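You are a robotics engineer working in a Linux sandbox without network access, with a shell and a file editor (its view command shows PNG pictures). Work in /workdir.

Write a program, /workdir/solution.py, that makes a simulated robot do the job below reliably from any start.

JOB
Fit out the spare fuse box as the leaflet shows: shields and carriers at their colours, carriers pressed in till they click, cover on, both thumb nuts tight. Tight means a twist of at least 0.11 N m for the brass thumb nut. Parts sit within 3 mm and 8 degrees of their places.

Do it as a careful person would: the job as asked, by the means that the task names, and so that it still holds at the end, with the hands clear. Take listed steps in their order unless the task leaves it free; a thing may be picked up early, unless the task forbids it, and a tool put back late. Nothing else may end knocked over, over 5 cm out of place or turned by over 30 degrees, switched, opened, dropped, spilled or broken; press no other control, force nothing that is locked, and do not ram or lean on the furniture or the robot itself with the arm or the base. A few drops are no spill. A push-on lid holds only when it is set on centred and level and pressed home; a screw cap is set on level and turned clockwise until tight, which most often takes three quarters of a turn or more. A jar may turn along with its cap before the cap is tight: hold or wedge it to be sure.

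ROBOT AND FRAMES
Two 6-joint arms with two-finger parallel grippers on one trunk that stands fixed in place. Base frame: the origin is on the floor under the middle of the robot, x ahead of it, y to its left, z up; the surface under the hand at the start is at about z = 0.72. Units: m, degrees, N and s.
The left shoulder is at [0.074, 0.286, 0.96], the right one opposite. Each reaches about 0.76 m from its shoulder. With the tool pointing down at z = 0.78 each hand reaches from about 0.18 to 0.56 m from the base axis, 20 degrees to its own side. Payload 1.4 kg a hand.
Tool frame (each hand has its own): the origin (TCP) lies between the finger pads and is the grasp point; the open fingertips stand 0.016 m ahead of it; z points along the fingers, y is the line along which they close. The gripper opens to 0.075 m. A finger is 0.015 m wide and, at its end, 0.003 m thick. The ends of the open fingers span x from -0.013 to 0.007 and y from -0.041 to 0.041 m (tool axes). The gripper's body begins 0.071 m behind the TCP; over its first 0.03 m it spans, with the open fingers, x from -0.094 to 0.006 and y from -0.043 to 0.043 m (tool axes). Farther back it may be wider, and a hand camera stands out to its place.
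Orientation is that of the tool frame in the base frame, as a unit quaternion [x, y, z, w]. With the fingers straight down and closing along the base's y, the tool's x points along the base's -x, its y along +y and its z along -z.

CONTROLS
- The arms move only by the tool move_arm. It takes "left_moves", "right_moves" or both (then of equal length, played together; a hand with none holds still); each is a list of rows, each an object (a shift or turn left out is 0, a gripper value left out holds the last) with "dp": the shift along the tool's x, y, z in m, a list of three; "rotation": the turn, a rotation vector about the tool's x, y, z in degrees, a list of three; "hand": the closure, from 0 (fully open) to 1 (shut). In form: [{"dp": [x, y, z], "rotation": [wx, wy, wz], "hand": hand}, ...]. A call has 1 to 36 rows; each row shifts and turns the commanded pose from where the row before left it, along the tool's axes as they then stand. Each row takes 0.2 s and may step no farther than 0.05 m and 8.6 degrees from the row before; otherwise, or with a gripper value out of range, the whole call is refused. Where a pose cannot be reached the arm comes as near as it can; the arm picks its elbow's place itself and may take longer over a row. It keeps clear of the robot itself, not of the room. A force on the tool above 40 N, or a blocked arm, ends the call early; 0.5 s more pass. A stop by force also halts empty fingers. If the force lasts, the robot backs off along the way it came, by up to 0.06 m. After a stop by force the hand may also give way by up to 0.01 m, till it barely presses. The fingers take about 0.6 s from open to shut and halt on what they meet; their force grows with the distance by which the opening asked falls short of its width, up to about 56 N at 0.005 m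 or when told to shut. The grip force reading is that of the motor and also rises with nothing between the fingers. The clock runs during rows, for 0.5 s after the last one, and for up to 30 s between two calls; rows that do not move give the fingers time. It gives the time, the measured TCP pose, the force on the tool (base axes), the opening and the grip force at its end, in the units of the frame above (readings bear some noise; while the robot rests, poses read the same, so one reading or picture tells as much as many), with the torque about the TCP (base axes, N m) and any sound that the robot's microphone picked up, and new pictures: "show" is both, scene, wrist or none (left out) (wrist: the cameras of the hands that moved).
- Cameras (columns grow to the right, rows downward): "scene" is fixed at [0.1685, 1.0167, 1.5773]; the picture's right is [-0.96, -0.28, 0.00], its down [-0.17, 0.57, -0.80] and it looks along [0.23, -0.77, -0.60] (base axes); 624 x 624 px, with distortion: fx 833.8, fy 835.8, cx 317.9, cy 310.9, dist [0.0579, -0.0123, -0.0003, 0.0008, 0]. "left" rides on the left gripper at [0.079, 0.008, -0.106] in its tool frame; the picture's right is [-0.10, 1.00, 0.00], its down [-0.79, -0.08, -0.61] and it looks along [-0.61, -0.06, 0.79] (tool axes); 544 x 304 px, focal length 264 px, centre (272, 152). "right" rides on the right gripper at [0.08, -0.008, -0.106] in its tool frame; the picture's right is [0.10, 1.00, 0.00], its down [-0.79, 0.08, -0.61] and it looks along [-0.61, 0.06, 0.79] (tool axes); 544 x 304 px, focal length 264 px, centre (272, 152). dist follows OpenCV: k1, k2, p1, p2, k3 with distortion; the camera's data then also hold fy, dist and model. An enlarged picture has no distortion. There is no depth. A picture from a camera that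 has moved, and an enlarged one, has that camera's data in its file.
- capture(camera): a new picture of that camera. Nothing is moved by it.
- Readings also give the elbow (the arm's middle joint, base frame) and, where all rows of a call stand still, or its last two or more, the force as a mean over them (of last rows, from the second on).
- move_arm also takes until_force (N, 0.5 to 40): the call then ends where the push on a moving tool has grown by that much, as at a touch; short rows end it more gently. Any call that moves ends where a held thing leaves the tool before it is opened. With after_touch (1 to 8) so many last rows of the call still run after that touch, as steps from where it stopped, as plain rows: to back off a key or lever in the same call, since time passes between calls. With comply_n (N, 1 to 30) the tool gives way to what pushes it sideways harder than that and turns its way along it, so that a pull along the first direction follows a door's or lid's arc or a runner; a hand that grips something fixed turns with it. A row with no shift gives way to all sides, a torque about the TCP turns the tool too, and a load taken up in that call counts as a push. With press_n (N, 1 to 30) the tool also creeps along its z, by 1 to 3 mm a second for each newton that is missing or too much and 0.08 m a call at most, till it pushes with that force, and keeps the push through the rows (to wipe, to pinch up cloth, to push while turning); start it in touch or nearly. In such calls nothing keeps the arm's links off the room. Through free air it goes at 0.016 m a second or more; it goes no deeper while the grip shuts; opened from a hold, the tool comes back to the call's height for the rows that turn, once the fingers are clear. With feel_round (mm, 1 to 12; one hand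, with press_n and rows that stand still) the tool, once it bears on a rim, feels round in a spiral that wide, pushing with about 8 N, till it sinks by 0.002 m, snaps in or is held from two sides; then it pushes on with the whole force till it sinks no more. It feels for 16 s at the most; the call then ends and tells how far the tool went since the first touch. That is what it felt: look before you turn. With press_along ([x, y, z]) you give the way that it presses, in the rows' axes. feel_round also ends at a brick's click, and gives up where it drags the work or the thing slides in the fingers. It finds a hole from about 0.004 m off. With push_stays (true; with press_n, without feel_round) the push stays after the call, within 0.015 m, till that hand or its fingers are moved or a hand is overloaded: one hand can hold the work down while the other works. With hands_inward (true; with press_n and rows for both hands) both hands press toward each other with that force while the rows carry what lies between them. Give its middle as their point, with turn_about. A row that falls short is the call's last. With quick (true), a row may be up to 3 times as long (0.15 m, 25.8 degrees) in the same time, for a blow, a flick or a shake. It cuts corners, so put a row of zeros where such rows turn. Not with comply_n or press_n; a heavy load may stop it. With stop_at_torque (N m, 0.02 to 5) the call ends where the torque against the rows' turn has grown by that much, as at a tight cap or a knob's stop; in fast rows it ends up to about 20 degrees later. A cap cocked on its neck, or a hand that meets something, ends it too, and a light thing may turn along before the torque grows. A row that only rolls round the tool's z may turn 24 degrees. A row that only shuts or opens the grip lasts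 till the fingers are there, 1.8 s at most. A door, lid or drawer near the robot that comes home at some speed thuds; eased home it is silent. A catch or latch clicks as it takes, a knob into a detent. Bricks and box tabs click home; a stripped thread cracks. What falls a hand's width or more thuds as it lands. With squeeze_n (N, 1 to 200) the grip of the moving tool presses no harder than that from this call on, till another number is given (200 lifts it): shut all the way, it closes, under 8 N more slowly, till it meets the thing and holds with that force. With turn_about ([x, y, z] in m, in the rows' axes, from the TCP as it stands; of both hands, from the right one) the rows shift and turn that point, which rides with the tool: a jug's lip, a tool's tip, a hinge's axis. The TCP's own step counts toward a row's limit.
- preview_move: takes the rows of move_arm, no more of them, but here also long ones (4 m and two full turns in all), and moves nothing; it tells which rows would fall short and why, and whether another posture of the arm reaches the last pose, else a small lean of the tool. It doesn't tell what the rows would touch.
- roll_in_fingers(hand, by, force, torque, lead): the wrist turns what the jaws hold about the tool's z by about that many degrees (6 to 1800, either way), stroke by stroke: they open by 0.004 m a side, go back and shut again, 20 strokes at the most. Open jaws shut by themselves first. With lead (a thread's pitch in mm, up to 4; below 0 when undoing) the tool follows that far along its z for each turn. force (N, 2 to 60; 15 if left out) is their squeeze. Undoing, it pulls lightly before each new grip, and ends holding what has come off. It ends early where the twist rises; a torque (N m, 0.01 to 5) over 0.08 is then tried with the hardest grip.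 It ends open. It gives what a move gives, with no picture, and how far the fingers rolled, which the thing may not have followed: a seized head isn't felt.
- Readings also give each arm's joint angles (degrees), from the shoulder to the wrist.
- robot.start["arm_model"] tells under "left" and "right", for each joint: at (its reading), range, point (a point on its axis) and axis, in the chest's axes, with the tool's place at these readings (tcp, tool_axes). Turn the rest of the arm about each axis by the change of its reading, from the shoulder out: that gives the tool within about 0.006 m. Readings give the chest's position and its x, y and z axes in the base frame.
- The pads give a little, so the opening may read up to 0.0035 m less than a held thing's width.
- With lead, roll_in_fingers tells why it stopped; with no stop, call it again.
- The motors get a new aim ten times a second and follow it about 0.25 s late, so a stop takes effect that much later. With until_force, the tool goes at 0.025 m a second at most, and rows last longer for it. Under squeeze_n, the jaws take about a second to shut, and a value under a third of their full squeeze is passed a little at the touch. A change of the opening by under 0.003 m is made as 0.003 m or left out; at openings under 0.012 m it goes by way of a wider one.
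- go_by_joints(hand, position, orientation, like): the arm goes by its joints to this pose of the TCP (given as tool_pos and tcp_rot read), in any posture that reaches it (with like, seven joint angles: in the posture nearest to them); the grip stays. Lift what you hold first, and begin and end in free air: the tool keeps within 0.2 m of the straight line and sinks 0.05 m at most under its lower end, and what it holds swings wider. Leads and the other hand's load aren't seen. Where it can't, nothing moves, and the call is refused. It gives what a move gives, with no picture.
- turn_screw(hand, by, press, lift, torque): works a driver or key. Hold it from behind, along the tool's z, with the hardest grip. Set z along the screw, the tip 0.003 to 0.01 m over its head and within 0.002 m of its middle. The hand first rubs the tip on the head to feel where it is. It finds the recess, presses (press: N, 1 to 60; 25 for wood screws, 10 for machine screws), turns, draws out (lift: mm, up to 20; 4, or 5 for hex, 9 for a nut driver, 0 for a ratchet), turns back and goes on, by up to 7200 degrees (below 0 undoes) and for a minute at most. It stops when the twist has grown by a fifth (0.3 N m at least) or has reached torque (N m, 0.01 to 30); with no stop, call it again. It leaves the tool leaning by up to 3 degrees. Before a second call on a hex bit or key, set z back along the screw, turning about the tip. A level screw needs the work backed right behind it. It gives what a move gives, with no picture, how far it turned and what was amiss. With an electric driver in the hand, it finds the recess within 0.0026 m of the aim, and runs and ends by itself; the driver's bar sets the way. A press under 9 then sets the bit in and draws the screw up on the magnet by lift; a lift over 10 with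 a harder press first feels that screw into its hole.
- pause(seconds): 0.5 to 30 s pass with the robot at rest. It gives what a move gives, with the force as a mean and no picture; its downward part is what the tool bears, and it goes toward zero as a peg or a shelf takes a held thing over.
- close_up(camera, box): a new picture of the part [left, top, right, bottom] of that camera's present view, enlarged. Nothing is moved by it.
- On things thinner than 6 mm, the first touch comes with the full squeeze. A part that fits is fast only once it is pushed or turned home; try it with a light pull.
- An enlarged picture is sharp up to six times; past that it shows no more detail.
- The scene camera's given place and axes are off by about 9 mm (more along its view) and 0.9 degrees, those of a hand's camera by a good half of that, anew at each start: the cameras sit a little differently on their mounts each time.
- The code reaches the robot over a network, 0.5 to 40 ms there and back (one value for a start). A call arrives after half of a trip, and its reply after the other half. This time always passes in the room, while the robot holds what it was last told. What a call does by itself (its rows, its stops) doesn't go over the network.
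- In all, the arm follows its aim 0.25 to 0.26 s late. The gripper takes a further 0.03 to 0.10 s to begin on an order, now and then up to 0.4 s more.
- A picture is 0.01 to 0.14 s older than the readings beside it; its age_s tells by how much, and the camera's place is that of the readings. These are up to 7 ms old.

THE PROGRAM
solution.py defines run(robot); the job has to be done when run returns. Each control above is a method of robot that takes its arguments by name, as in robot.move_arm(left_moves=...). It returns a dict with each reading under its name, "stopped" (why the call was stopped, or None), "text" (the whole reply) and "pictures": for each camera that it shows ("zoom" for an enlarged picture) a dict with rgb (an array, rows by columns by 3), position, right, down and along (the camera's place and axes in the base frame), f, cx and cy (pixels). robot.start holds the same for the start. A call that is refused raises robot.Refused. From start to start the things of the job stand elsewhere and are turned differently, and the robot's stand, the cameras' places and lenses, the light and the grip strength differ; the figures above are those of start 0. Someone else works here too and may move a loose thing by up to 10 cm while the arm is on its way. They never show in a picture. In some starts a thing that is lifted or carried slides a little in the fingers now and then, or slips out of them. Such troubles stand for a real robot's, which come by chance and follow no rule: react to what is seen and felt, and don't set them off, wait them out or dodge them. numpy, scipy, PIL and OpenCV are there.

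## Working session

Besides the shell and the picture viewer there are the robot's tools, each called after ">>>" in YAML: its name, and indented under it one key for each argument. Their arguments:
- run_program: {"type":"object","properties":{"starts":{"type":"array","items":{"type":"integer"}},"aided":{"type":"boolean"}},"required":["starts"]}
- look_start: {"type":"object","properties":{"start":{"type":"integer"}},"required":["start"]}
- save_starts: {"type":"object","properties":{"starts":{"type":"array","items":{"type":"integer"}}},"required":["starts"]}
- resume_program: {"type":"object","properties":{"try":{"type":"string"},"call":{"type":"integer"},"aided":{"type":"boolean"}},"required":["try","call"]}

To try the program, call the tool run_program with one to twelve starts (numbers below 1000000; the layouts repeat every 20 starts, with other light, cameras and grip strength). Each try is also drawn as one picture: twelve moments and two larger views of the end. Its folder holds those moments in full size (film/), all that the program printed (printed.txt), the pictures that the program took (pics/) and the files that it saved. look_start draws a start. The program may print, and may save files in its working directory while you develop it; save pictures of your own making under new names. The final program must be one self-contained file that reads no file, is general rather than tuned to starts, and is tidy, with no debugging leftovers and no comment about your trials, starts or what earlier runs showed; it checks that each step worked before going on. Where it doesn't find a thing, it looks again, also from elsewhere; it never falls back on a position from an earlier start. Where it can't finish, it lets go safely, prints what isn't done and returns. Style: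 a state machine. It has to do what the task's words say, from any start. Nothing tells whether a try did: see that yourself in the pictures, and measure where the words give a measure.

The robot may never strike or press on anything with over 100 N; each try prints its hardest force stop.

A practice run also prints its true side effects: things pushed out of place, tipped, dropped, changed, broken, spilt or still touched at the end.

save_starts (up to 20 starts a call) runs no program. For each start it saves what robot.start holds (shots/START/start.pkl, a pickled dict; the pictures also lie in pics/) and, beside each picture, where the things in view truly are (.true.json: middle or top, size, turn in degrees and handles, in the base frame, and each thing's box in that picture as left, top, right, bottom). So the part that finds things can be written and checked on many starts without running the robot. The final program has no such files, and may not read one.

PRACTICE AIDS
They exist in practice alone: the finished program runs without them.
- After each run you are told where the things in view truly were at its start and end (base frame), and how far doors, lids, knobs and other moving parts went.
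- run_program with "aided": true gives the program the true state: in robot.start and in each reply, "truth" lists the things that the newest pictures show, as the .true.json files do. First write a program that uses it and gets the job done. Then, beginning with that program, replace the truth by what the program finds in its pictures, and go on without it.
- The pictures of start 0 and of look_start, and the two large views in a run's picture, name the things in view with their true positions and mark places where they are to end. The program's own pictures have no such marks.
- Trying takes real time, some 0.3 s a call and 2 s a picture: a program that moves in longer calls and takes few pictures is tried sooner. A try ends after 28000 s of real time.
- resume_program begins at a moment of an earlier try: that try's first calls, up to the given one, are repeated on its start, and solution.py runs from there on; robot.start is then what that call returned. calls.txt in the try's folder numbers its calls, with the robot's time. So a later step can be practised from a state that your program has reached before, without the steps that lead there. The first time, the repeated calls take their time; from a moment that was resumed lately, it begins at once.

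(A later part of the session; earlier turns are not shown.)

```bash
cd /workdir && cat src/a_geom.py src/b_edges.py src/c_view.py
```

```text
import functools
import itertools

import cv2
import numpy as np
from scipy.spatial import ConvexHull
from scipy.spatial.transform import Rotation

MM = 0.001
X, Y, Z = np.eye(3)


# ---------------------------------------------------------------- poses (4 x 4)

def rot(axis, degrees):
    return cv2.Rodrigues(np.asarray(axis, float) * np.radians(degrees))[0]


def rotvec(R):
    return Rotation.from_matrix(R).as_rotvec()


def pose(p=(0, 0, 0), R=None):
    T = np.eye(4)
    T[:3, 3] = p
    if R is not None:
        T[:3, :3] = R
    return T


def shift(x=0.0, y=0.0, z=0.0):
    return pose((x, y, z))


def turn(axis, degrees):
    return pose(R=rot(axis, degrees))


def inv(T):
    return pose(-T[:3, :3].T @ T[:3, 3], T[:3, :3].T)


def apply(T, P):
    return np.asarray(P) @ T[:3, :3].T + T[:3, 3]


def twist(d):
    """The pose for a small step: three shifts, then a rotation vector."""
    return pose(d[:3], cv2.Rodrigues(np.array(d[3:], float))[0])


def untwist(T):
    return np.r_[T[:3, 3], rotvec(T[:3, :3])]


def lever(offset):
    """Turns a twist about one point into the twist of a point so far from it."""
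    L = np.eye(6)
    L[:3, 3:] = np.cross(offset, np.eye(3))
    return L


def spread(mm, degrees):
    """Standard deviations of a twist."""
    return np.r_[np.ones(3) * mm * MM, np.radians(np.ones(3) * degrees)]


def yaw_of(T):
    return np.degrees(np.arctan2(T[1, 0] - T[0, 1], T[0, 0] + T[1, 1]))


def tilt_of(T):
    return np.degrees(np.arccos(np.clip(T[2, 2], -1, 1)))


def flat(x, y, z, yaw):
    return pose((x, y, z), rot(Z, yaw))


def wrap(degrees, period=360):
    return (degrees + period / 2) % period - period / 2


def levelled(T, z=None):
    return flat(T[0, 3], T[1, 3], T[2, 3] if z is None else z, yaw_of(T))


def square(R):
    """The rotation nearest to a matrix of rounded axes."""
    return Rotation.from_matrix(R).as_matrix()


def norm(v):
    return np.linalg.norm(v, axis=-1)


def unit(v):
    return v / (norm(v)[..., None] + 1e-12)


def corners(lo, hi):
    return np.array(list(itertools.product(*zip(lo, hi))), float)


def dots(a, b):
    return np.einsum('ij,ij->i', a, b)


# ---------------------------------------------------------------- edge models

class Solid:
    """A convex body, normals . x <= offsets, that hides what lies behind it."""

    def __init__(self, normals, offsets):
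        self.normals, self.offsets = np.array(normals, float), np.array(offsets, float)

    @staticmethod
    def box(lo, hi):
        return Solid(np.r_[np.eye(3), -np.eye(3)], np.r_[hi, np.negative(lo)])

    @staticmethod
    def around(points):
        planes = np.unique(ConvexHull(points).equations.round(6), axis=0)
        return Solid(planes[:, :3], -planes[:, 3])

    def moved(self, T, grow=0.0):
        normals = self.normals @ T[:3, :3].T
        return Solid(normals, self.offsets + normals @ T[:3, 3] + grow)

    def hides(self, eye, P):
        gap = self.offsets - self.normals @ eye
        rate = (P - eye) @ self.normals.T
        with np.errstate(divide='ignore', invalid='ignore'):
            at = gap / rate
        enter = np.where(rate < 0, at, 0).max(1)
        leave = np.where(rate >= 0, at, 1).min(1)
        return np.maximum(enter, 0) < np.minimum(leave, 1)

    def depth(self, P):
        """How far points lie inside; below 0 outside."""
        return (self.offsets[:, None] - self.normals @ np.atleast_2d(P).T).min(0)


class Shape:
    """A thing's edges as sample points, in its own frame. Lengths are given in mm.

    Each sample has a place, a direction, an outward side, the normals of the two faces that
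    meet there, a rounding radius, and whether it is darker (-1) or brighter (1) outside.
    """

    def __init__(self, step):
        self.step, self.rows, self.tags, self.solids, self.faces = step, [], [], [], []

    def paint(self, paint, normal, xs, ys, zs):
        """Spots on one face that all show the same paint."""
        self.faces.append((paint, normal, np.array(list(itertools.product(xs, ys, zs))) * MM))

    def line(self, a, b, out, face, other=None, radius=0, outline=False, sign=0, tag='',
             margin=0.6, step=None):
        a, b = np.array(a, float), np.array(b, float)
        length = np.linalg.norm(b - a)
        along, inner = (b - a) / length, max(length - 2 * margin, 0)
        n = max(1, round(inner / (step or self.step)))
        for s in (length - inner) / 2 + (np.arange(n) + 0.5) * inner / n:
            self.rows.append(np.r_[(a + s * along) * MM, along, out, face,
                                   face if other is None else other, radius * MM, outline, sign])
            self.tags.append(tag)

    def patch(self, x0, x1, y0, y1, z, face=Z, **kw):
        """A rectangle drawn on a level face."""
        for x, out in ((x0, -X), (x1, X)):
            self.line((x, y0, z), (x, y1, z), out, face, **kw)
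        for y, out in ((y0, -Y), (y1, Y)):
            self.line((x0, y, z), (x1, y, z), out, face, **kw)

    def ring(self, x, y, z, r, n, face=Z, wall=False, **kw):
        for a in (np.arange(n) + 0.5) * 2 * np.pi / n:
            out, along = np.array([np.cos(a), np.sin(a), 0]), np.array([-np.sin(a), np.cos(a), 0])
            p = np.array([x, y, z]) + r * out
            self.line(p - along / 9, p + along / 9, out + face * wall, face,
                      out if wall else face, **kw)

    def box(self, lo, hi, radius=0, outline=True, solid=True, without=(), **kw):
        """A box with rounded edges; `without` names faces whose edges are left out."""
        lo, hi = np.array(lo, float), np.array(hi, float)
        ends = {-1: lo + radius, 1: hi - radius}
        for k in range(3):
            i, j = (k + 1) % 3, (k + 2) % 3
            for si in (-1, 1):
                for sj in (-1, 1):
                    if (i, si) in without or (j, sj) in without:
                        continue
                    a, b = ends[-1].copy(), ends[1].copy()
                    a[i] = b[i] = ends[si][i]
                    a[j] = b[j] = ends[sj][j]
                    f, g = si * np.eye(3)[i], sj * np.eye(3)[j]
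                    self.line(a, b, f + g, f, g, radius, outline, **kw)
        if solid:
            inset = 0.3 + 0.35 * radius
            self.solids.append(Solid.box((lo + inset) * MM, (hi - inset) * MM))

    def rod(self, x, y, z0, z1, r, **kw):
        self.box((x - r, y - r, z0 - r), (x + r, y + r, z1 + r), r, solid=False,
                 without=((2, -1), (2, 1)), **kw)

    def done(self):
        a = np.array(self.rows)
        self.P, self.along, self.out, self.face, self.other = (a[:, k:k + 3] for k in range(0, 15, 3))
        self.radius, self.outline, self.sign = a[:, 15], a[:, 16] > 0, a[:, 17]
        self.tags = np.array(self.tags)
        return self

    def seen_from(self, eye, hiders=()):
        """The samples that show from this place, and where on their roundings they lie."""
        ray = unit(eye - self.P)
        a, b = dots(ray, self.face), dots(ray, self.other)
        shows = np.maximum(a, b) > 0.03
        shows &= ~self.outline | (np.minimum(a, b) <= 0.03)
        k = np.flatnonzero(shows)
        side = unit(np.cross(self.along[k], ray[k]))
        side *= np.where(dots(side, self.out[k]) < 0, -1, 1)[:, None]
        P = self.P[k] + side * self.radius[k, None]
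        free = np.ones(len(k), bool)
        for solid in (*self.solids, *hiders):
            free &= ~solid.hides(eye, P)
        return k[free], P[free], side[free]


# ---------------------------------------------------------------- pictures

class View:
    """A hand camera's picture. Things in it are placed in the camera's frame."""

    def __init__(self, picture):
        self.rgb = np.ascontiguousarray(picture['rgb'])
        self.f, self.cx, self.cy = picture['f'], picture['cx'] - 0.5, picture['cy'] - 0.5
        self.height, self.width = self.rgb.shape[:2]
        self.blurs = {}

    def blurred(self, sigma):
        if sigma not in self.blurs:
            self.blurs[sigma] = cv2.GaussianBlur(self.rgb.astype(np.float32), (0, 0), sigma)
        return self.blurs[sigma]

    def project(self, C):
        return C[..., :2] / np.maximum(C[..., 2:], 1e-3) * self.f + (self.cx, self.cy)

    def rays(self, uv):
        uv = np.asarray(uv, float)
        return np.concatenate([(uv - (self.cx, self.cy)) / self.f, np.ones(uv.shape[:-1] + (1,))], -1)

    def inside(self, uv, margin=2):
        return ((uv >= margin) & (uv <= (self.width - 1 - margin, self.height - 1 - margin))).all(-1)

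    def colours(self, uv, sigma=0.6):
        m = uv.reshape(-1, uv.shape[-2], 2).astype(np.float32)
        got = cv2.remap(self.blurred(sigma), m[..., 0], m[..., 1], cv2.INTER_LINEAR,
                        borderMode=cv2.BORDER_REPLICATE)
        return got.reshape(uv.shape[:-1] + (3,))


class Trace:
    """A shape's edges as one picture would show them with the shape at pose T."""

    def __init__(self, view, shape, T, hiders=(), tags=None):
        back = inv(T)
        k, P, side = shape.seen_from(back[:3, 3], [s.moved(back) for s in hiders])
        C = apply(T, P)
        uv = view.project(C)
        along = view.project(apply(T, P + 1e-4 * shape.along[k])) - uv
        keep = view.inside(uv) & (C[:, 2] > 0.02)
        keep &= np.linalg.norm(along, axis=1) * C[:, 2] / view.f > 2e-5
        if tags is not None:
            keep &= np.isin(shape.tags[k], tags)
        self.view, self.k, self.uv, self.along = view, k[keep], uv[keep], unit(along[keep])
        P, C, side = P[keep], C[keep], side[keep]
        normal = self.along[:, ::-1] * (1, -1)
        outward = view.project(apply(T, P + 1e-4 * side)) - self.uv
        self.normal = normal * np.where(dots(normal, outward) < 0, -1, 1)[:, None]
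        self.sign, self.tags = shape.sign[self.k], shape.tags[self.k]
        self.scale = view.f / C[:, 2]
        pull = np.c_[self.normal, -dots(self.normal, C[:, :2]) / C[:, 2]] * self.scale[:, None]
        pull = pull @ T[:3, :3]
        self.J = np.c_[pull, np.cross(P, pull)]

    def strength(self, step):
        """How much a colour step across the samples looks like their edge."""
        size = np.linalg.norm(step, axis=-1)
        sign = self.sign.reshape((-1,) + (1,) * (size.ndim - 1))
        return np.where(sign * step.sum(-1) < 0, 0.15 * size, size)

    def find_edges(self, reach):
        """Edge candidates within `reach` pixels of each sample: offsets and their merit."""
        d = np.arange(-reach - 1.5, reach + 1.51, 0.5)
        line = self.uv[:, None] + d[None, :, None] * self.normal[:, None]
        colour = sum(self.view.colours(line + t * self.along[:, None]) for t in (-1.5, 0, 1.5)) / 3
        s = self.strength(colour[:, 4:] - colour[:, :-4])
        a, b, c = s[:, :-2], s[:, 1:-1], s[:, 2:]
        peak = (b > a) & (b >= c) & self.view.inside(line[:, 3:-3], 1)
        merit = np.where(peak, b * b / (b * b + 14 ** 2) * np.sqrt(b / (s.max(1, keepdims=True) + 1e-6)), 0)
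        at = d[3:-3] + 0.25 * (a - c) / np.minimum(a - 2 * b + c, -1e-6)
        best = np.argsort(-merit, axis=1)[:, :4]
        self.offset = np.take_along_axis(np.where(peak, at, 0), best, 1)
        self.merit = np.take_along_axis(merit, best, 1)

    def match(self, step, sigma):
        """Each sample's likely edge offset after a pose step, and the trust in it."""
        miss = self.offset - (self.J @ step)[:, None]
        w = self.merit * np.exp(-0.5 * (miss / sigma) ** 2)
        total = w.sum(1)
        return (w * self.offset).sum(1) / (total + 1e-9), total / (total + 0.15)

    def best_shift(self, reach):
        """The shift of the whole trace, in pixels, under which it lies best on edges."""
        pitch = max(1.5, reach / 12)
        g = np.arange(-reach, reach + 0.1, pitch)
        grid = np.stack(np.meshgrid(g, g), -1).reshape(-1, 2)
        at = self.uv[:, None] + grid
        across = self.normal[:, None] * pitch
        blur = round(0.6 * pitch, 1)
        s = self.strength(self.view.colours(at + across, blur) - self.view.colours(at - across, blur))
        score = (s / (s + 40)).mean(0) * (1 - 0.08 * (grid ** 2).sum(1) / reach ** 2)
        return grid[score.argmax()]


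class Fit:
    """A shape's pose in the camera's frame, fitted to the edges in one or more pictures.

    `prior` holds the standard deviations of the guess along the shape's own axes; `reach` is
    how far the edges are looked for, and `search` how far the shape may lie aside, in mm.
    """

    def __init__(self, views, shape, guess, prior, hiders=(), reach=2.0, search=0.0, start=None,
                 tags=None):
        T = guess if start is None else start
        self.T, self.score, self.count, self.cov = T, 0.0, 0, np.diag(prior ** 2)
        self.traces = []
        trace = Trace(views[0], shape, T, hiders, tags)
        if search and len(trace.k) > 5:
            scale = np.median(trace.scale)
            aside = trace.best_shift(search * MM * scale) / scale
            T = pose(np.r_[aside, 0]) @ T
        for width in (reach, reach / 2, reach / 4, 0):
            traces = [Trace(v, shape, T, hiders, tags) for v in views]
            traces = [t for t in traces if len(t.k)]
            if sum(len(t.k) for t in traces) < 6:
                return
            pixels = [max(width * MM * np.median(t.scale), 2.0) for t in traces]
            for t, px in zip(traces, pixels):
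                t.find_edges(np.ceil(px + 1))
            step, off = np.zeros(6), untwist(inv(guess) @ T)
            for share in (0.5, 0.4, 0.3, 0.25):
                H, g = np.diag(prior ** -2.0), -off / prior ** 2
                for t, px in zip(traces, pixels):
                    sigma = max(px * share, 0.6)
                    offset, trust = t.match(step, sigma)
                    w = trust / (sigma ** 2 + 0.5)
                    H, g = H + (t.J.T * w) @ t.J, g + t.J.T @ (w * offset)
                step = np.linalg.solve(H, g)
            T = T @ twist(step)
        for t in traces:
            t.hit = t.match(step, 0.8)[1]
        hits = np.concatenate([t.hit for t in traces])
        self.T, self.cov, self.traces = T, np.linalg.inv(H), traces
        self.score, self.count = hits.mean(), len(hits)

    def share(self, *tags):
        """How well the edges with these tags were found, and how many of them show."""
        hits = np.concatenate([np.zeros(0)] + [t.hit[np.isin(t.tags, tags)] for t in self.traces])
        return (hits.mean() if len(hits) else 0.0), len(hits)
```

```bash
cd /workdir && cat src/d_shapes.py src/e_arm.py
```

```text
# ---------------------------------------------------------------- the kit

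TABLE = 0.720           # heights in m
TRAY = TABLE + 0.004
PLATE = TABLE + 0.020
PITCH = 32.0            # between the base's ways, mm
STUD = 106.0            # from the middle of the ways to each stud, mm
WAYS = ('white', 'white', 'blue', 'yellow', 'red', 'green')     # counted from the main switch


def way_y(way):
    return (way - 2.5) * PITCH


def block(lo, hi):
    return Solid.box(np.array(lo) * MM, np.array(hi) * MM)


def base_shape():
    """Origin on the plate amid the ways; x away from the labels, y away from the switch."""
    s = Shape(3.5)
    for way in range(6):
        y = way_y(way)
        s.patch(-51.95, -39.75, y - 11.1, y + 11.1, 0.2, sign=-1, step=2, tag='label')
    s.box((-54.8, -173.3, -6), (54.8, 124.5, 0.2), outline=False, without=((2, -1),), solid=False,
          tag='plate')
    s.patch(-27.45, 27.45, -95.45, 95.45, 4, tag='frame', step=5)
    s.patch(-24.6, 24.6, -92.55, 92.55, 4, tag='frame', step=5)
    for k in range(5):
        y = (k - 2) * PITCH
        for side in (-1, 1):
            s.line((-24.6, y + side * 3.5, 4), (24.6, y + side * 3.5, 4), side * Y, Z, tag='frame')
        s.solids.append(block((-24.5, y - 3.3, 0), (24.5, y + 3.3, 3.7)))
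    for side in (-1, 1):
        s.patch(side * 14.05 - 2.1, side * 14.05 + 2.1, -85.8, 85.8, 0.2, tag='bus')
        s.rod(0, side * STUD, 1, 41, 2.85, step=2, tag='stud')
        s.ring(0, side * STUD, 50, 2, 10, tag='tip', margin=0)
        s.solids.append(block((-1.9, side * STUD - 1.9, 0), (1.9, side * STUD + 1.9, 49)))
    s.solids.append(block((-41, -168, 0), (41, -124, 26)))
    return s.done()


def shield_shape():
    s = Shape(2)
    s.box((-24, -12, 0), (24, 12, 12), outline=False, tag='body')
    for x in (-14, 14):
        s.patch(x - 2, x + 2, -4.75, 4.75, 12, step=1.2, margin=0.4, sign=1, tag='mark')
    s.paint('own', Z, (-20.5, -8, -3, 3, 8, 20.5), (-8.5, 0, 8.5), [12])
    for side in (-1, 1):
        s.paint('hole', Z, [side * 14], (-2.5, 0, 2.5), [12])
        s.paint('own', side * Y, (-20, -10, 0, 10, 20), [side * 12], (4, 8))
        s.paint('own', side * X, [side * 24], (-8, 0, 8), (4, 8))
    return s.done()


def carrier_shape():
    s = Shape(2)
    s.box((-22, -10, 0), (22, 10, 14), 1.5, tag='body', without=((2, 1),))
    s.box((-22, -10, 14), (22, 10, 22), 1.5, tag='body', without=((2, -1),))
    s.patch(-12, 12, -2, 2, 22, step=1.5, margin=0.4, tag='mark')
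    for side in (-1, 1):
        s.line((-20, side * 9.8, 14), (20, side * 9.8, 14), Z, side * Y, tag='seam')
        s.line((side * 21.8, -8, 14), (side * 21.8, 8, 14), Z, side * X, tag='seam')
        s.box((side * 14 - 1, -3.75, -18), (side * 14 + 1, 3.75, 0), without=((2, 1),), step=1.5,
              tag='blade')
        s.paint('own', side * Y, (-18, -12, -6, 0, 6, 12, 18), [side * 10], [17.6])
        s.paint('own', side * X, [side * 22], (-6, 0, 6), [17.6])
        s.paint('pale', side * Y, (-18, -9, 0, 9, 18), [side * 10], (5, 10.5))
        s.paint('pale', side * X, [side * 22], (-6, 0, 6), (5, 10.5))
    s.paint('own', Z, (-18, -12, -6, 0, 6, 12, 18), (-5.7, 5.7), [22])
    s.paint('window', Z, (-9, -4.5, 0, 4.5, 9), [0], [22])
    return s.done()


def cover_shape():
    s = Shape(4)
    s.box((-32, -117, 0), (32, 117, 41), outline=False, tag='body')
    for side in (-1, 1):
        s.ring(0, side * STUD, 41, 3.65, 16, sign=1, tag='mark')
        s.paint('hole', Z, (-1, 0, 1), [side * STUD], [41])
        s.paint('own', Z, (-25, -12, 12, 25), side * np.array([45, 65, 85, 110]), [41])
    s.box((-7, -24, 41), (7, 24, 53), outline=False, margin=2, tag='handle')
    return s.done()


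def nut_shape():
    s = Shape(1.5)
    s.ring(0, 0, 12, 9.7, 32, tag='body')
    s.ring(0, 0, 12, 3.3, 16, tag='mark')
    s.ring(0, 0, 1, 10, 32, face=-Z, wall=True, outline=True, tag='body')
    s.rod(0, 0, 1.5, 11, 10, tag='body')
    s.solids.append(block((-6.5, -6.5, 1.5), (6.5, 6.5, 11.5)))
    s.paint('own', Z, (-5.6, 5.6), (-3.6, 0, 3.6), [12])
    s.paint('own', Z, (-3.6, 0, 3.6), (-5.6, 5.6), [12])
    s.paint('hole', Z, (-0.8, 0.8), (-0.8, 0.8), [12])
    return s.done()


def rack_shape():
    s = Shape(3)
    s.box((-21.5, -92, -19), (21.5, 92, 0), outline=False, without=((2, -1),), tag='body')
    for x, out in ((-16, X), (-12, -X), (12, X), (16, -X)):
        s.line((x, -90, 0), (x, 90, 0), out, Z, sign=-1, tag='mark')
    return s.done()


class Kind:
    """A sort of part: its edges, the box that its body fills and the one that is gripped, in mm."""

    def __init__(self, name, shape, body, handle):
        self.name, self.shape = name, shape
        self.lo, self.hi = np.array(body) * MM
        self.solid, self.handle = Solid.box(self.lo, self.hi), corners(*handle) * MM


BASE, RACK = base_shape(), rack_shape()
SHIELD = Kind('shield', shield_shape(), ((-24, -12, 0), (24, 12, 12)), ((-24, -12, 5.8), (24, 12, 12)))
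CARRIER = Kind('carrier', carrier_shape(), ((-22, -10, 0), (22, 10, 22)), ((-22, -10, 8), (22, 10, 22)))
COVER = Kind('cover', cover_shape(), ((-32, -117, 0), (32, 117, 41)), ((-7, -24, 43), (7, 24, 53)))
NUT = Kind('nut', nut_shape(), ((-10, -10, 0), (10, 10, 12)), ((-10, -10, 3.5), (10, 10, 12)))
BASE_SOLIDS = (block((-55, -174, -20), (55, 125, 0)), block((-28, -96, 0), (28, 96, 4)),
               block((-42, -170, 0), (42, -122, 34)), block((-3, STUD - 3, 0), (3, STUD + 3, 50)),
               block((-3, -STUD - 3, 0), (3, -STUD + 3, 50)))
RACK_SOLID = block((-22, -93, -20), (22, 93, 0))
LEAFLET = block((175, -190, -20), (400, 150, 300))      # room kept free behind the base


# ---------------------------------------------------------------- the hand

OPEN = 0.075
FINGERTIP = np.array([6, 0, 15.5]) * MM     # the pads' corner on the camera's side
HEEL = np.array([-7.8, 0, 14]) * MM         # and on the other
FINGER = ((15.5, -7.8, 2.6), (-11.6, -29.5, 7.6), (-45, -57, 21.5), (-70, -70, 25))  # z, far x, thickness


def fingers_shape(gap):
    s = Shape(1.5)
    for side in (-1, 1):
        tip, end, near, kink, root, corner, heel, far = (
            (x, side * (y + gap / MM / 2), z) for x, y, z in (
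                (6, 0.8, 15.5), (6, 2.3, 15.5), (6.15, 3.3, 12.3), (6.25, 7.6, -12.3),
                (6.35, 21.5, -45.7), (6, 0, 15.3), (-7.8, 0, 14), (-48.5, 1.6, -35.7)))
        s.line(tip, end, Z, X, sign=1, step=0.3, margin=0.2)
        s.line(near, kink, side * Y, X, sign=1)
        s.line(kink, root, side * Y, X, sign=1, step=2)
        s.line(corner, heel, Z, -side * Y, sign=1, step=1)
        s.line(heel, far, Z - X, -side * Y, sign=1, step=2.5)
    return s.done()


def finger_sections(gap):
    """The corners of each convex piece of the two fingers."""
    for side in (-1, 1):
        for pair in zip(FINGER, FINGER[1:]):
            yield np.array([(x * MM, side * (gap / 2 + y * MM), z * MM)
                            for z, far, thick in pair for x in (far, 6.5) for y in (0, thick)])


def hand_solids(gap):
    return [*map(Solid.around, finger_sections(gap)), block((-94, -65, -101), (8, 65, -62))]


@functools.cache
def hand_points(gap_mm):
    """Points all over the fingers, the gripper's body and the camera."""
    z, far, thick = np.array(FINGER[::-1]).T
    points = [(x, side * (gap_mm / 2 + y), h)
              for h in 15.5 - np.arange(22) ** 1.46
              for x in np.linspace(np.interp(h, z, far), 6.5, int((25 - h) / 5) + 2)
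              for y in (0, np.interp(h, z, thick)) for side in (-1, 1)]
    points += itertools.product(np.linspace(-94, 8, 9), np.linspace(-50, 50, 9), (-68, -105, -150))
    points += itertools.product((54, 79, 104), (-32, -16, 0, 16, 32), (-81, -106, -131))
    return np.array(points) * MM




# ---------------------------------------------------------------- the arms

JOINTS = [0, 1, 3, 4, 5, 6]             # among the seven readings
SHOULDER, ELBOW, WRIST = 1, 2, slice(3, 6)
STIFFNESS = np.radians([80, 80, 80, 10, 10, 10])        # N m a degree
DOWN = np.diag([-1.0, 1, -1])
CLEAR = 0.81            # the hands and their loads travel at this height, over the studs


class Setback(Exception):
    """A step did not go as meant; the job takes stock and tries again."""


def hand_pose(p, yaw=0.0, lean=0.0):
    """Fingers down, the camera on the robot's side at yaw 0; the hand leans to the camera's side."""
    return pose(p, rot(Z, yaw) @ rot(Y, -lean) @ DOWN)


class Chain:
    """An arm's joints, as the robot's own model gives them."""

    def __init__(self, start, side):
        model = start['arm_model'][side]
        chest = pose(start['chest position'], square(np.array(start['chest axes']).T))
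        self.zero = np.array(model['at'])[JOINTS]
        self.low, self.high = np.array(model['range'])[JOINTS].T
        self.points = apply(chest, np.array(model['point'])[JOINTS])
        self.axes = unit(np.array(model['axis'])[JOINTS] @ chest[:3, :3].T)
        self.tool = chest @ pose(model['tcp'], square(np.array(model['tool_axes']).T))

    def forward(self, q):
        """The tool's pose, and its shift and turn for a degree of each joint."""
        T, axes, points = np.eye(4), [], []
        for axis, point, angle in zip(self.axes, self.points, q - self.zero):
            axes.append(T[:3, :3] @ axis)
            points.append(apply(T, point))
            R = rot(axis, angle)
            T = T @ pose(point - R @ point, R)
        T = T @ self.tool
        return T, np.radians(np.c_[np.cross(axes, T[:3, 3] - np.array(points)), axes].T)

    def inverse(self, goal, q):
        for _ in range(40):
            T, J = self.forward(q)
            miss = np.r_[goal[:3, 3] - T[:3, 3], rotvec(goal[:3, :3] @ T[:3, :3].T)]
            if np.abs(miss).max() < 2e-6:
                return q
            step = np.linalg.solve(J.T @ J + 1e-10 * np.eye(6), J.T @ miss)
            q = q + step * min(1, 25 / np.abs(step).max())
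            q[ELBOW] = max(q[ELBOW], 18)
        return None

    def room(self, q):
        """Degrees to the nearest limit; a nearly straight elbow counts as one."""
        return min((q - self.low).min(), (self.high - q).min(), (q[ELBOW] - 24) / 2)


class Lag:
    """How many degrees the joints come to rest short of their aims, learnt by a Kalman filter.

    It learns each joint's friction and sag, and by what twist the robot's aim differs from ours.
    """

    FRICTION = np.array([0.33, 0.34, 0.56, 0.7, 0.58, 0.58])
    LOAD = np.array([0, 140, 80, 0, 0, 0])
    NOISE = np.array([0.12, 0.2, 0.28, 0.25, 0.15, 0.16])
    DRIFT = np.array([0.04, 0.08, 0.12, 0.12, 0.04, 0.04])

    def __init__(self, chain):
        self.chain, self.x = chain, np.zeros(18)
        self.cov = np.diag(np.r_[[0.08] * 6, [0.15] * 6, [0] * 6] ** 2)

    def forget_aim(self):
        self.x[12:], self.cov[12:], self.cov[:, 12:] = 0, 0, 0
        self.cov[12:, 12:] = np.diag(spread(2.5, 0.3) ** 2)

    def model(self, q, way):
        T, J = self.chain.forward(q)
        H = np.c_[np.diag(way), np.eye(6), np.linalg.solve(J, lever(T[:3, 3] - (0.4, 0, 0.85)))]
        return way * (self.FRICTION - self.LOAD * J[2]) + H @ self.x, H

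    def learn(self, path, aim, q):
        """Take in where the joints came to rest at the end of a path through free air."""
        way = np.sign(path[-1] - path[-2])
        steady = np.cumprod(way * np.diff(path, axis=0)[::-1] >= 0, axis=0)
        run = (way * steady * np.diff(path, axis=0)[::-1]).sum(0)
        lag, H = self.model(q, way)
        miss = aim - q - lag
        self.cov[6:12, 6:12] += np.diag(self.DRIFT ** 2) * (min(np.ptp(path, axis=0).max() / 30, 1) + 0.02)
        k = run > 0.3
        doubt = H[k] @ self.cov @ H[k].T + np.diag(self.NOISE[k] ** 2)
        if k.any() and miss[k] @ np.linalg.solve(doubt, miss[k]) < 60:
            gain = self.cov @ H[k].T @ np.linalg.inv(doubt)
            self.x, self.cov = self.x + gain @ miss[k], self.cov - gain @ H[k] @ self.cov


class Arm:
    """One arm with its hand and camera. Poses are true ones, as far as the camera has taught.

    The joints are springs with friction, so each is aimed past its goal by its lag, and is
    aimed at where it stands when it is to stay.
    """

    def __init__(self, robot, side):
        self.robot, self.side, self.sign = robot, side, 1 if side == 'left' else -1
        self.chain = Chain(robot.start, side)
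        self.stand, self.offsets, self.lag = np.zeros(3), np.zeros(6), Lag(self.chain)
        self.sightings, self.wide = [], View(robot.start['pictures'][side])
        self.held, self.in_hand = None, None        # a part, and its pose in the tool's frame
        self.read(robot.start)
        self.aim, self.in_step = self.q.copy(), False
        picture = robot.start['pictures'][side]
        axes = np.array([picture[k] for k in ('right', 'down', 'along')]).T
        self.mount = inv(self.tool) @ pose(picture['position'], square(axes))
        self.finger_mount, self.mount_cov = self.mount, np.diag(spread(4, 0.4) ** 2)

    # -- where it is

    def read(self, reply):
        self.reply = reply
        q = np.array(reply[self.side + '_joint angles'])[JOINTS]
        T, J = self.chain.forward(q)
        J, miss = J[:3], np.array(reply[self.side + '_tool_pos']) - T[:3, 3]
        self.q = q + J.T @ np.linalg.solve(J @ J.T + 1e-6 * np.eye(3), miss)
        self.gap = reply[self.side + '_finger_gap']
        self.force = np.array(reply.get(self.side + '_mean force', reply[self.side + '_wrist_force']))

    def forward(self, q):
        T, J = self.chain.forward(q + self.offsets)
        return pose(self.stand) @ T, J

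    def inverse(self, T, near=None):
        """The readings at which the tool is at T, or None."""
        if near is None:
            out = T[:3, 3] - self.chain.points[0]
            heading = np.degrees(np.arctan2(out[1], out[0]))
            roll = wrap(heading - yaw_of(T @ pose(R=DOWN)))
            near = np.array([-self.sign * heading, 45, 70, 55, 90, -self.sign * roll])
        q = self.chain.inverse(pose(-self.stand) @ T, near + self.offsets)
        return None if q is None else q - self.offsets

    def room(self, *poses):
        """The least joint room at these tool poses; below 0 if one is out of reach."""
        qs = (self.inverse(T) for T in poses)
        return min(-9 if q is None else self.chain.room(q) for q in qs)

    @property
    def tool(self):
        return self.forward(self.q)[0]

    @property
    def camera(self):
        return self.tool @ self.mount

    # -- moving

    def send(self, aims, rest=0, **options):
        """Aim the joints at each of these angles in turn, then wait `rest` rows."""
        rows, here = [], self.chain.forward(self.aim)[0]
        for aim in aims:
            whole = untwist(inv(here) @ self.chain.forward(aim)[0])
            n = int(max(norm(whole[:3]) / 0.04, np.degrees(norm(whole[3:])) / 7)) + 1
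            for q in np.linspace(self.aim, aim, n + 1)[1:]:
                there = self.chain.forward(q)[0]
                step = untwist(inv(here) @ there)
                rows.append({'dp': step[:3].tolist(), 'rotation': np.degrees(step[3:]).tolist()})
                here = there
            self.aim = np.array(aim)
        rows += [{}] * rest
        for k in range(0, len(rows), 36):
            self.play(rows[k:k + 36], **options)

    def play(self, rows, **options):
        self.read(self.robot.move_arm(**{self.side + '_moves': rows}, **options))
        if self.reply['stopped']:
            self.aim, self.in_step = self.q.copy(), False
            raise Setback(self.reply['stopped'])

    def led(self, path):
        """The aims that draw the joints along a path against their friction."""
        stays = np.abs(path - self.q).max(0) < 0.1
        way, aims = np.zeros(6), []
        for q, step in zip(path[1:], np.diff(path, axis=0)):
            way = np.where(stays | (np.abs(step) < 0.01), way, np.sign(step))
            if not aims:
                aims.append(self.q + self.lag.model(self.q, 0.8 * way)[0])
            aims.append(np.where(stays, self.q, q) + self.lag.model(q, way)[0])
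        return aims

    def path_to(self, goal, pace, start):
        """Joint angles along a straight line to a tool pose, `pace` m apart."""
        here = self.forward(start)[0]
        close = norm(untwist(inv(here) @ goal)[3:]) < 0.5
        end = self.inverse(goal, start if close else None)
        if end is None or self.chain.room(end) < 1.5:
            raise Setback(f'the {self.side} hand does not reach there')
        n = int(max(norm(goal[:3, 3] - here[:3, 3]), np.abs(end - start).max() * 0.005) / pace) + 1
        path = []
        for s in np.arange(1, n + 1) / n:
            q = start + s * (end - start)
            T = pose(here[:3, 3] + s * (goal - here)[:3, 3], self.forward(q)[0][:3, :3])
            on_line = self.inverse(T, q)
            path.append(q if on_line is None or self.chain.room(on_line) < 1.5 else on_line)
        return path

    def move(self, *goals, pace=0.025, rest=3, free=True):
        """Go straight to each tool pose in turn; `free` if nothing is touched on the way."""
        path = [self.q]
        for goal in goals:
            path += self.path_to(goal, pace, path[-1])
        path = np.array(path)
        self.send(self.led(path), rest)
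        if free and rest:
            self.lag.learn(path, self.aim, self.q)

    def rise(self, by, **options):
        self.move(shift(z=by) @ self.tool, **options)

    def travel(self, goal):
        """Go up, over and down to a tool pose."""
        ends = [T.copy() for T in (self.tool, goal)]
        points = hand_points(round(self.gap / MM))
        if self.held:
            points = np.r_[points, apply(self.in_hand, self.held.kind.shape.P)]
        for T in ends:
            T[2, 3] += max(0, CLEAR - apply(T, points)[:, 2].min())
        far = np.abs(untwist(inv(self.tool) @ goal) / spread(60, 15)).max() > 1
        self.move(*ends[:2 * far], goal, pace=0.03, rest=4)

    def park(self):
        self.travel(hand_pose((0.3, self.sign * 0.44, 0.95)))

    def hover(self, place):
        """Bring the held part to a pose in free air."""
        self.move(place @ inv(self.in_hand), pace=0.012)

    def lead(self, *places, pace=0.002, rest=2):
        """Lead the held part through these poses; the soft joints give way where it touches."""
        self.move(*(T @ inv(self.in_hand) for T in places), pace=pace, rest=rest, free=False)

    def push(self, newtons, point, since):
        """Press straight down at a point of the tool, by aiming the springs beyond `since`."""
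        T, J = self.forward(since)
        rate = J[2] + np.cross(J[3:].T, T[:3, :3] @ point)[:, 2]
        bend = -newtons * np.degrees(rate) / STIFFNESS
        aim = self.q + bend + self.lag.model(since, np.zeros(6))[0]
        self.send(np.linspace(self.aim, aim, 5)[1:], rest=3)

    def get_in_step(self):
        """In free air, make the robot's own aim known again, after a call that has changed it."""
        T = self.chain.forward(self.q)[0]
        self.aim = self.q.copy()
        self.read(self.robot.go_by_joints(
            hand=self.side, position=T[:3, 3].tolist(), like=np.insert(self.q, 2, 0).tolist(),
            orientation=Rotation.from_matrix(T[:3, :3]).as_quat().tolist()))
        self.in_step = not self.reply['stopped']
        self.lag.forget_aim()

    def grip(self, gap, squeeze=None):
        """Open the fingers to a gap; at 0 they shut on what is there."""
        options = {} if squeeze is None else {'squeeze_n': squeeze}
        self.play([{'hand': float(np.clip(1 - gap / OPEN, 0, 1))}, {}, {}], **options)

    # -- seeing

    def look(self, around=None, zoom=2):
        """A picture, or an enlarged one around a point in the camera's frame."""
        if around is None:
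            return View(self.robot.capture(camera=self.side)['pictures'][self.side])
        size = np.array([self.wide.width, self.wide.height])
        part = size // 16 * round(16 / zoom)
        corner = np.clip(self.wide.project(np.asarray(around)) - part / 2, 0, size - part).astype(int)
        box = np.r_[corner, corner + part].tolist()
        return View(self.robot.close_up(camera=self.side, box=box)['pictures']['zoom'])

    def hiders(self):
        """The hand's own parts in the camera's frame."""
        return [s.moved(inv(self.mount), 0.5 * MM) for s in hand_solids(self.gap)]

    def find_fingers(self):
        """Learn how the camera sits on the hand from the outline of the open fingers."""
        guess, shape = inv(self.mount), fingers_shape(self.gap)
        view = self.look(apply(guess, (0.006, 0, -0.015)), 2)
        ray = unit(apply(guess, FINGERTIP))
        fits = [Fit([view], shape, guess, spread(4, 0.4), search=12, start=pose(ray * k * MM) @ guess)
                for k in range(-14, 15, 2)]
        best = max(fits, key=lambda fit: fit.score)
        if best.score < 0.55:
            return False
        self.mount = self.finger_mount = inv(best.T)
        self.mount_cov = best.cov + np.diag(spread(0.3, 0.25) ** 2)
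        return True

    def calibrate(self, base, fit):
        """Learn the joints' errors from one more sight of the base, which stands at `base`."""
        seen = base @ inv(fit.T)
        carry = np.kron(np.eye(2), base[:3, :3]) @ lever(inv(fit.T)[:3, 3])
        cov = 4 * carry @ fit.cov @ carry.T + np.diag(spread(0.7, 0.15) ** 2)
        self.sightings.append((self.q, seen, np.linalg.inv(cov)))
        prior = np.zeros((14, 14))
        prior[:8, :8] = np.diag(np.array([0.02, 0.02, 3, 1, 1, 3, 2, 3]) ** -2.0)
        prior[8:, 8:] = np.linalg.inv(self.mount_cov)
        x = np.r_[self.stand[:2], self.offsets, untwist(self.mount @ inv(self.finger_mount))]
        for _ in range(3):
            H, g = prior.copy(), -prior @ x
            for q, seen, weight in self.sightings:
                tool, joints = self.forward(q)
                camera = tool @ self.mount
                carry = lever((camera - tool)[:3, 3])
                J = np.c_[np.eye(6)[:, :2], carry @ joints, carry @ np.kron(np.eye(2), tool[:3, :3])]
                miss = np.r_[(seen - camera)[:3, 3], rotvec(seen[:3, :3] @ camera[:3, :3].T)]
                trust = 1 / (1 + miss @ weight @ miss / 30) if len(self.sightings) > 5 else 1
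                H, g = H + trust * J.T @ weight @ J, g + trust * J.T @ weight @ miss
            x = x + np.linalg.solve(H, g)
            self.stand, self.offsets = np.r_[x[:2], 0], x[2:8]
            self.mount = twist(x[8:]) @ self.finger_mount
```

```bash
cd /workdir && cat src/f_find.py src/g_plan.py
```

```text
# ---------------------------------------------------------------- finding things

def tints(rgb):
    """How strongly colours are blue, yellow, red and green."""
    r, g, b = np.moveaxis(rgb, -1, 0)
    top = rgb.max(-1) + 15
    return {'blue': (b - r) / top - 0.5 * np.maximum(g - b, 0) / top,
            'yellow': (np.minimum(r, g) - b - np.abs(r - g)) / top,
            'red': (r - np.maximum(g, b) - 2 * np.maximum(g - b, 0)) / top,
            'green': (g - np.maximum(r, b)) / top * 1.5}


def blobs(field, levels, smallest=12):
    """Outlines of the patches in which a field passes each of the levels."""
    for level in levels:
        mask = cv2.morphologyEx((field > level).astype(np.uint8), cv2.MORPH_OPEN, np.ones((3, 3)))
        for outline in cv2.findContours(mask, cv2.RETR_EXTERNAL, cv2.CHAIN_APPROX_SIMPLE)[0]:
            if cv2.contourArea(outline) >= smallest:
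                yield cv2.convexHull(outline)[:, 0].astype(np.float32)


def centroid(outline):
    m = cv2.moments(outline)
    return np.array([m['m10'], m['m01']]) / m['m00']


def on_level(view, camera, uv, z):
    """Where the rays through pixels meet the level z."""
    rays = view.rays(uv) @ camera[:3, :3].T
    return camera[:3, 3] + rays * (z - camera[2, 3]) / np.minimum(rays[..., 2:], -0.02)


def label_places():
    return np.array([(-45.85, way_y(way), 0) for way in range(6)]) * MM


def labels_agree(view, T, hiders):
    """Whether the coloured labels that show have their ways' colours, with the base at T."""
    votes = []
    for place, colour in zip(label_places(), WAYS):
        C = apply(T, place + np.array([(x, y, 0) for x in (-4.6, 4.6) for y in (-8, 0, 8)]) * MM)
        uv = view.project(C)
        free = view.inside(uv) & (C[:, 2] > 0.02)
        for solid in hiders:
            free &= ~solid.hides(np.zeros(3), C)
        if free.sum() >= 3 and colour != 'white':
            tint = tints(np.median(view.colours(uv[free]), axis=0))
            votes.append(max(tint, key=tint.get) == colour and tint[colour] > 0.06)
    return sum(votes) >= 2 and sum(votes) > 0.6 * len(votes)


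def find_base(view, camera, hiders, doubt):
    """The base's fit, from its row of coloured labels; `doubt` is that of the camera's pose."""
    spots = []
    for colour, field in tints(view.blurred(0.8)).items():
        for outline in blobs(field, (0.15, 0.3)):
            area = cv2.contourArea(on_level(view, camera, outline, PLATE)[:, :2].astype(np.float32))
            if 90 < area / MM ** 2 < 450:
                spots.append((WAYS.index(colour), on_level(view, camera, centroid(outline), PLATE)))
    places, guesses = label_places(), []
    for (i, a), (j, b) in itertools.combinations(sorted(spots, key=lambda s: s[0]), 2):
        if i < j and 0.8 < norm(b - a) / norm(places[j] - places[i]) < 1.25:
            R = rot(Z, np.degrees(np.arctan2(a[0] - b[0], b[1] - a[1])))
            T = pose((a + b) / 2 - R @ (places[i] + places[j]) / 2, R)
            backing = {k for k, p in spots if norm(apply(T, places[k]) - p) < 0.007}
            guesses.append((len(backing) + (j - i) / 10, T))
    fits = []
    for _, T in sorted(guesses, key=lambda g: -g[0])[:6]:
        guess = inv(camera) @ T
        rough = Fit([view], BASE, guess, doubt, hiders, reach=5, tags=('label',))
        fit = Fit([view], BASE, guess, doubt, hiders, reach=5, start=rough.T)
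        if fit.share('label')[0] > 0.5 and fit.score > 0.3 and labels_agree(view, fit.T, hiders):
            fits.append(fit)
    return max(fits, key=lambda fit: fit.score, default=None)


class Part:
    """A loose part: its sort, colour and pose, and how well it was seen."""

    def __init__(self, kind, colour, T, score=0.0):
        self.kind, self.colour, self.T, self.score = kind, colour, T, score
        self.misses, self.place = [], None

    def __str__(self):
        return f'{self.colour} {self.kind.name}'

    @property
    def middle(self):
        return apply(self.T, (self.kind.lo + self.kind.hi) / 2)

    @property
    def lying(self):
        return tilt_of(self.T) > 45

    def solid(self, grow=0.0):
        return self.kind.solid.moved(self.T, grow)


ON_SIDE = turn(X, 90)
RESTS = (   # a sort, its pose on a floor at z = 0, and the box in mm that shows as one patch
    (SHIELD, np.eye(4), (-24, -12, 0), (24, 12, 12)),
    (SHIELD, shift(z=0.012) @ ON_SIDE, (-24, -12, 0), (24, 12, 12)),
    (CARRIER, shift(z=0.019), (-22, -10, 14), (22, 10, 22)),
    (CARRIER, shift(z=0.019), (-22, -10, 0), (22, 10, 22)),
    (CARRIER, shift(z=0.010) @ ON_SIDE, (-22, -10, 14), (22, 10, 22)),
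    (CARRIER, shift(z=0.010) @ ON_SIDE, (-22, -10, 0), (22, 10, 22)),
    (COVER, np.eye(4), (-32, -117, 40), (32, 117, 41)),
    (NUT, np.eye(4), (-8.5, -8.5, 0), (8.5, 8.5, 12)))


def paleness(rgb):
    return rgb.min(-1) / (rgb.max(-1) + 1)


def colour_name(kind, rgb):
    """The name of a colour that this sort of part may have, or None."""
    r, g, b = rgb
    if kind is NUT:
        return 'brass' if paleness(rgb) < 0.65 and 0.66 * r < g < 0.98 * r and b < g and r > 50 else None
    tint = tints(rgb)
    best = max(tint, key=tint.get)
    if kind is not COVER and tint[best] > 0.2:
        return best
    if paleness(rgb) > 0.72 and rgb.max() > 140:
        return 'cream' if kind is COVER else 'white'
    return None


def colour_of(view, kind, T, hiders=()):
    """The colour of a part at T in the camera's frame; None unless its faces and marks look right."""
    faces = []
    for paint, normal, spots in kind.shape.faces:
        C = apply(T, spots)
        uv, facing = view.project(C), -unit(C.mean(0)) @ T[:3, :3] @ normal
        free = view.inside(uv)
        for solid in hiders:
            free &= ~solid.hides(np.zeros(3), C)
        if facing > 0.4 and free.mean() > 0.6:
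            faces.append((facing * free.sum(), paint, view.colours(uv[free])))
    painted = lambda name: [rgb for _, paint, rgb in sorted(faces, key=lambda f: -f[0]) if paint == name]
    if not painted('own'):
        return None
    own = np.median(painted('own')[0], axis=0)
    even = lambda rgb: np.mean(norm(rgb - np.median(rgb, axis=0)) < 0.3 * rgb.max() + 10) > 0.75
    marks = [np.sort(rgb.max(1))[:2].mean() < 0.75 * own.max() for rgb in painted('hole')]
    marks += [paleness(grey) > 0.6 and norm(grey - own) > 0.25 * own.max() and even(rgb)
              for rgb in painted('window') for grey in [np.median(rgb, axis=0)]]
    marks = marks or [np.median(paleness(rgb)) > 0.65 and np.median(rgb) > 130 and even(rgb)
                      for rgb in painted('pale')[:1]]
    if not (marks and all(marks) and even(painted('own')[0])):
        return None
    name = colour_name(kind, own)
    shaded = [colour_name(kind, np.median(rgb, axis=0)) for rgb in painted('own')[1:] + painted('hole')]
    return 'yellow' if name == 'white' and shaded.count('yellow') > len(shaded) / 2 else name


def convincing(fit):
    """Whether both a part's outline and its smaller marks were found."""
    body, count = fit.share('body')
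    return count >= 25 and body > 0.55 and fit.score > 0.64 and fit.share('mark', 'blade')[0] > 0.45


def outline_of(view, kind, T):
    return cv2.convexHull(view.project(apply(T, corners(kind.lo, kind.hi))).astype(np.float32))


def stands_out(view, kind, T):
    """Whether a pale part at T is paler than what lies around it."""
    outline = outline_of(view, kind, T).round().astype(np.int32)
    masks = [cv2.fillConvexPoly(np.zeros((view.height, view.width), np.uint8), outline, 1)]
    masks += [cv2.dilate(masks[0], np.ones((size, size))) for size in (7, 11)]
    light = view.blurred(0.7).min(-1)
    return np.percentile(light[masks[2] > masks[1]], 75) < 0.78 * np.percentile(light[masks[0] > 0], 80)


def patch_guesses(view, camera, outline, rest, floor):
    """Poses in which a resting part would show as this patch, each with its overlap."""
    kind, stance, lo, hi = rest
    box = apply(stance, corners(lo, hi) * MM)
    middle, area, back = box.mean(0), cv2.contourArea(outline), inv(camera)
    spot = on_level(view, camera, centroid(outline), floor + middle[2])
    if not (0.2 < spot[0] < 0.73 and abs(spot[1]) < 0.72):
        return []
    guesses = []
    for yaw in [0] if kind is NUT else range(0, 180, 3 if kind is COVER else 9):
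        T = pose(spot, rot(Z, yaw)) @ pose(-middle)
        shown = cv2.convexHull(view.project(apply(back @ T, box)).astype(np.float32))[:, 0]
        size = cv2.contourArea(shown)
        if not 0.3 < area / size < 2.2:
            return []
        common = cv2.intersectConvexConvex(shown, outline)[0]
        guesses.append((common / (size + area - common), yaw))
    overlap, yaw = max(guesses)
    ways = (0, 180) if kind is CARRIER and tilt_of(stance) > 45 else (0,)
    slides = (0, -0.02, 0.02, -0.04, 0.04) if kind is COVER else (0,)
    return [(overlap, pose(spot, rot(Z, yaw + way)) @ shift(y=slide) @ pose(-middle) @ stance)
            for way in ways for slide in slides]


def find_parts(view, camera, hiders, floor=TRAY - 0.001):
    """All loose parts that a picture shows resting on about that level."""
    rgb = view.blurred(0.7)
    fields = [(field, (0.2, 0.35), (SHIELD, CARRIER)) for field in tints(rgb).values()]
    fields.append((rgb.min(-1), range(120, 245, 20), (SHIELD, CARRIER, COVER, NUT)))
    fields.append(((rgb[..., 1] - rgb[..., 2]) / (rgb.max(-1) + 15), (0.15, 0.3, 0.42), (NUT,)))
    guesses = []
    for field, levels, kinds in fields:
        for outline in blobs(field, levels, 60):
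            for rest in RESTS:
                if rest[0] in kinds:
                    guesses += [(overlap, rest[0], T) for overlap, T in
                                patch_guesses(view, camera, outline, rest, floor) if overlap > 0.5]
    tried, found = [], []
    for _, kind, T in sorted(guesses, key=lambda g: -g[0]):
        if any(k is kind and norm((T - U)[:3, 3]) < 0.004 and abs(T[:3, 0] @ U[:3, 0]) > 0.97
               and T[:3, 2] @ U[:3, 2] > 0.9 for k, U in tried):
            continue
        tried.append((kind, T))
        fit = Fit([view], kind.shape, inv(camera) @ T, resting_doubt(kind, T), hiders, reach=3.5,
                  search=10 if kind is COVER else 5)
        if convincing(fit):
            colour = colour_of(view, kind, fit.T, hiders)
            if colour in ('white', 'cream') and not stands_out(view, kind, fit.T):
                colour = None
            if colour or kind is CARRIER:
                found.append((Part(kind, colour, camera @ fit.T, fit.score), outline_of(view, kind, fit.T)))
    kept = []
    for part, outline in sorted(found, key=lambda f: -f[0].score - 0.05 * bool(f[0].colour)):
        if all(cv2.intersectConvexConvex(outline, other)[0] < 0.5 * min(map(cv2.contourArea, (outline, other)))
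               for _, other in kept):
            kept.append((part, outline))
    return [part for part, _ in kept if part.colour]


def resting_doubt(kind, T):
    """How a resting part may differ from a guess: along the floor much, off it little."""
    up = np.abs(T[2, :3]) > 0.7
    return np.r_[np.where(up, 3 * MM, 10 * MM), np.radians(np.where(up & (kind is not NUT), 10, 1))]


# ---------------------------------------------------------------- choosing a grip

SPARE = 0.012           # the fingers come down this much wider than a part
LET_GO = 0.005          # and open by this much to leave it


def clearance(T, gap, solids):
    """The least distance from the hand at T to these bodies and to the trays' floor."""
    P = apply(T, hand_points(round(gap / MM)))
    near = (solid for solid in solids if solid.depth(T[:3, 3]) > -0.2)
    return min([P[:, 2].min() - TRAY + 0.002] + [-solid.depth(P).max() for solid in near])


class Grip:
    """A way to hold a part: the tool's pose in the part's frame, and the width between the pads."""

    def __init__(self, part, yaw, lean):
        self.yaw, self.lean = yaw, lean
        level = flat(0, 0, 0, np.degrees(np.arctan2(part.T[1, 0], part.T[0, 0])) + yaw)
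        stance = np.eye(4) if part.kind is NUT else pose(R=(inv(level) @ part.T)[:3, :3].round())
        box = apply(stance, part.kind.handle)
        if part.lying:
            box = apply(stance, corners(part.kind.lo, part.kind.hi))
        lo, hi = box.min(0), box.max(0)
        hand = hand_pose((0, 0, 0), 0, lean)
        tips = apply(hand, (FINGERTIP, HEEL))
        bottom = lo[2] + 0.004 * part.lying
        middle = (lo + hi) / 2 - 0.6 * tips[0] - 0.4 * tips[1]
        hand[:3, 3] = middle[0], middle[1], bottom - tips[:, 2].min()
        self.T = inv(stance) @ hand
        if part.kind is NUT:
            self.T = turn(Z, yaw) @ self.T
        self.width, self.depth = hi[1] - lo[1], hi[2] - bottom

    @property
    def cost(self):
        """Grips across the short way of a part, with a little lean, hold best."""
        return abs(self.lean - 10) / 25 + abs(self.width - 0.02) * 30


def grips_for(part):
    if part.lying:
        yaws = (90, 270)
    else:
        yaws = range(0, 360, 30 if part.kind is NUT else 90)
    grips = [Grip(part, yaw, lean) for yaw in yaws for lean in (-30, -20, -10, 0, 10, 20, 28, 35)]
    return [grip for grip in grips if grip.width + SPARE < OPEN]


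def strain(arm, T, gap, solids):
    """How hard it is to work at a tool pose and above it; infinite where it can't be done."""
    room = arm.room(T, shift(z=0.06) @ T)
    if room < 3.5:
        return np.inf
    free = clearance(T, gap, solids) / MM
    if free < 0.8:
        return np.inf
    return max(0, 14 - room) / 5 + max(0, 4 - free) / 2 + abs(yaw_of(T @ pose(R=DOWN))) / 200


class Plan:
    """The best way for an arm to take a part to a place, with its cost."""

    def __init__(self, arm, part, place, solids):
        self.arm, self.part, self.cost = arm, part, np.inf
        for grip in sorted(grips_for(part), key=lambda g: g.cost):
            cost = grip.cost + 3 * part.misses.count((arm.side, grip.yaw))
            if cost < self.cost:
                cost += strain(arm, part.T @ grip.T, grip.width + SPARE, solids)
            for angle in range(0, 360, 30 if part.kind is NUT else 180):
                if cost < self.cost:
                    T = place @ turn(Z, angle) @ grip.T
                    total = cost + strain(arm, T, grip.width + LET_GO, solids)
                    if total < self.cost:
                        self.cost, self.grip, self.spin = total, grip, turn(Z, angle)
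```

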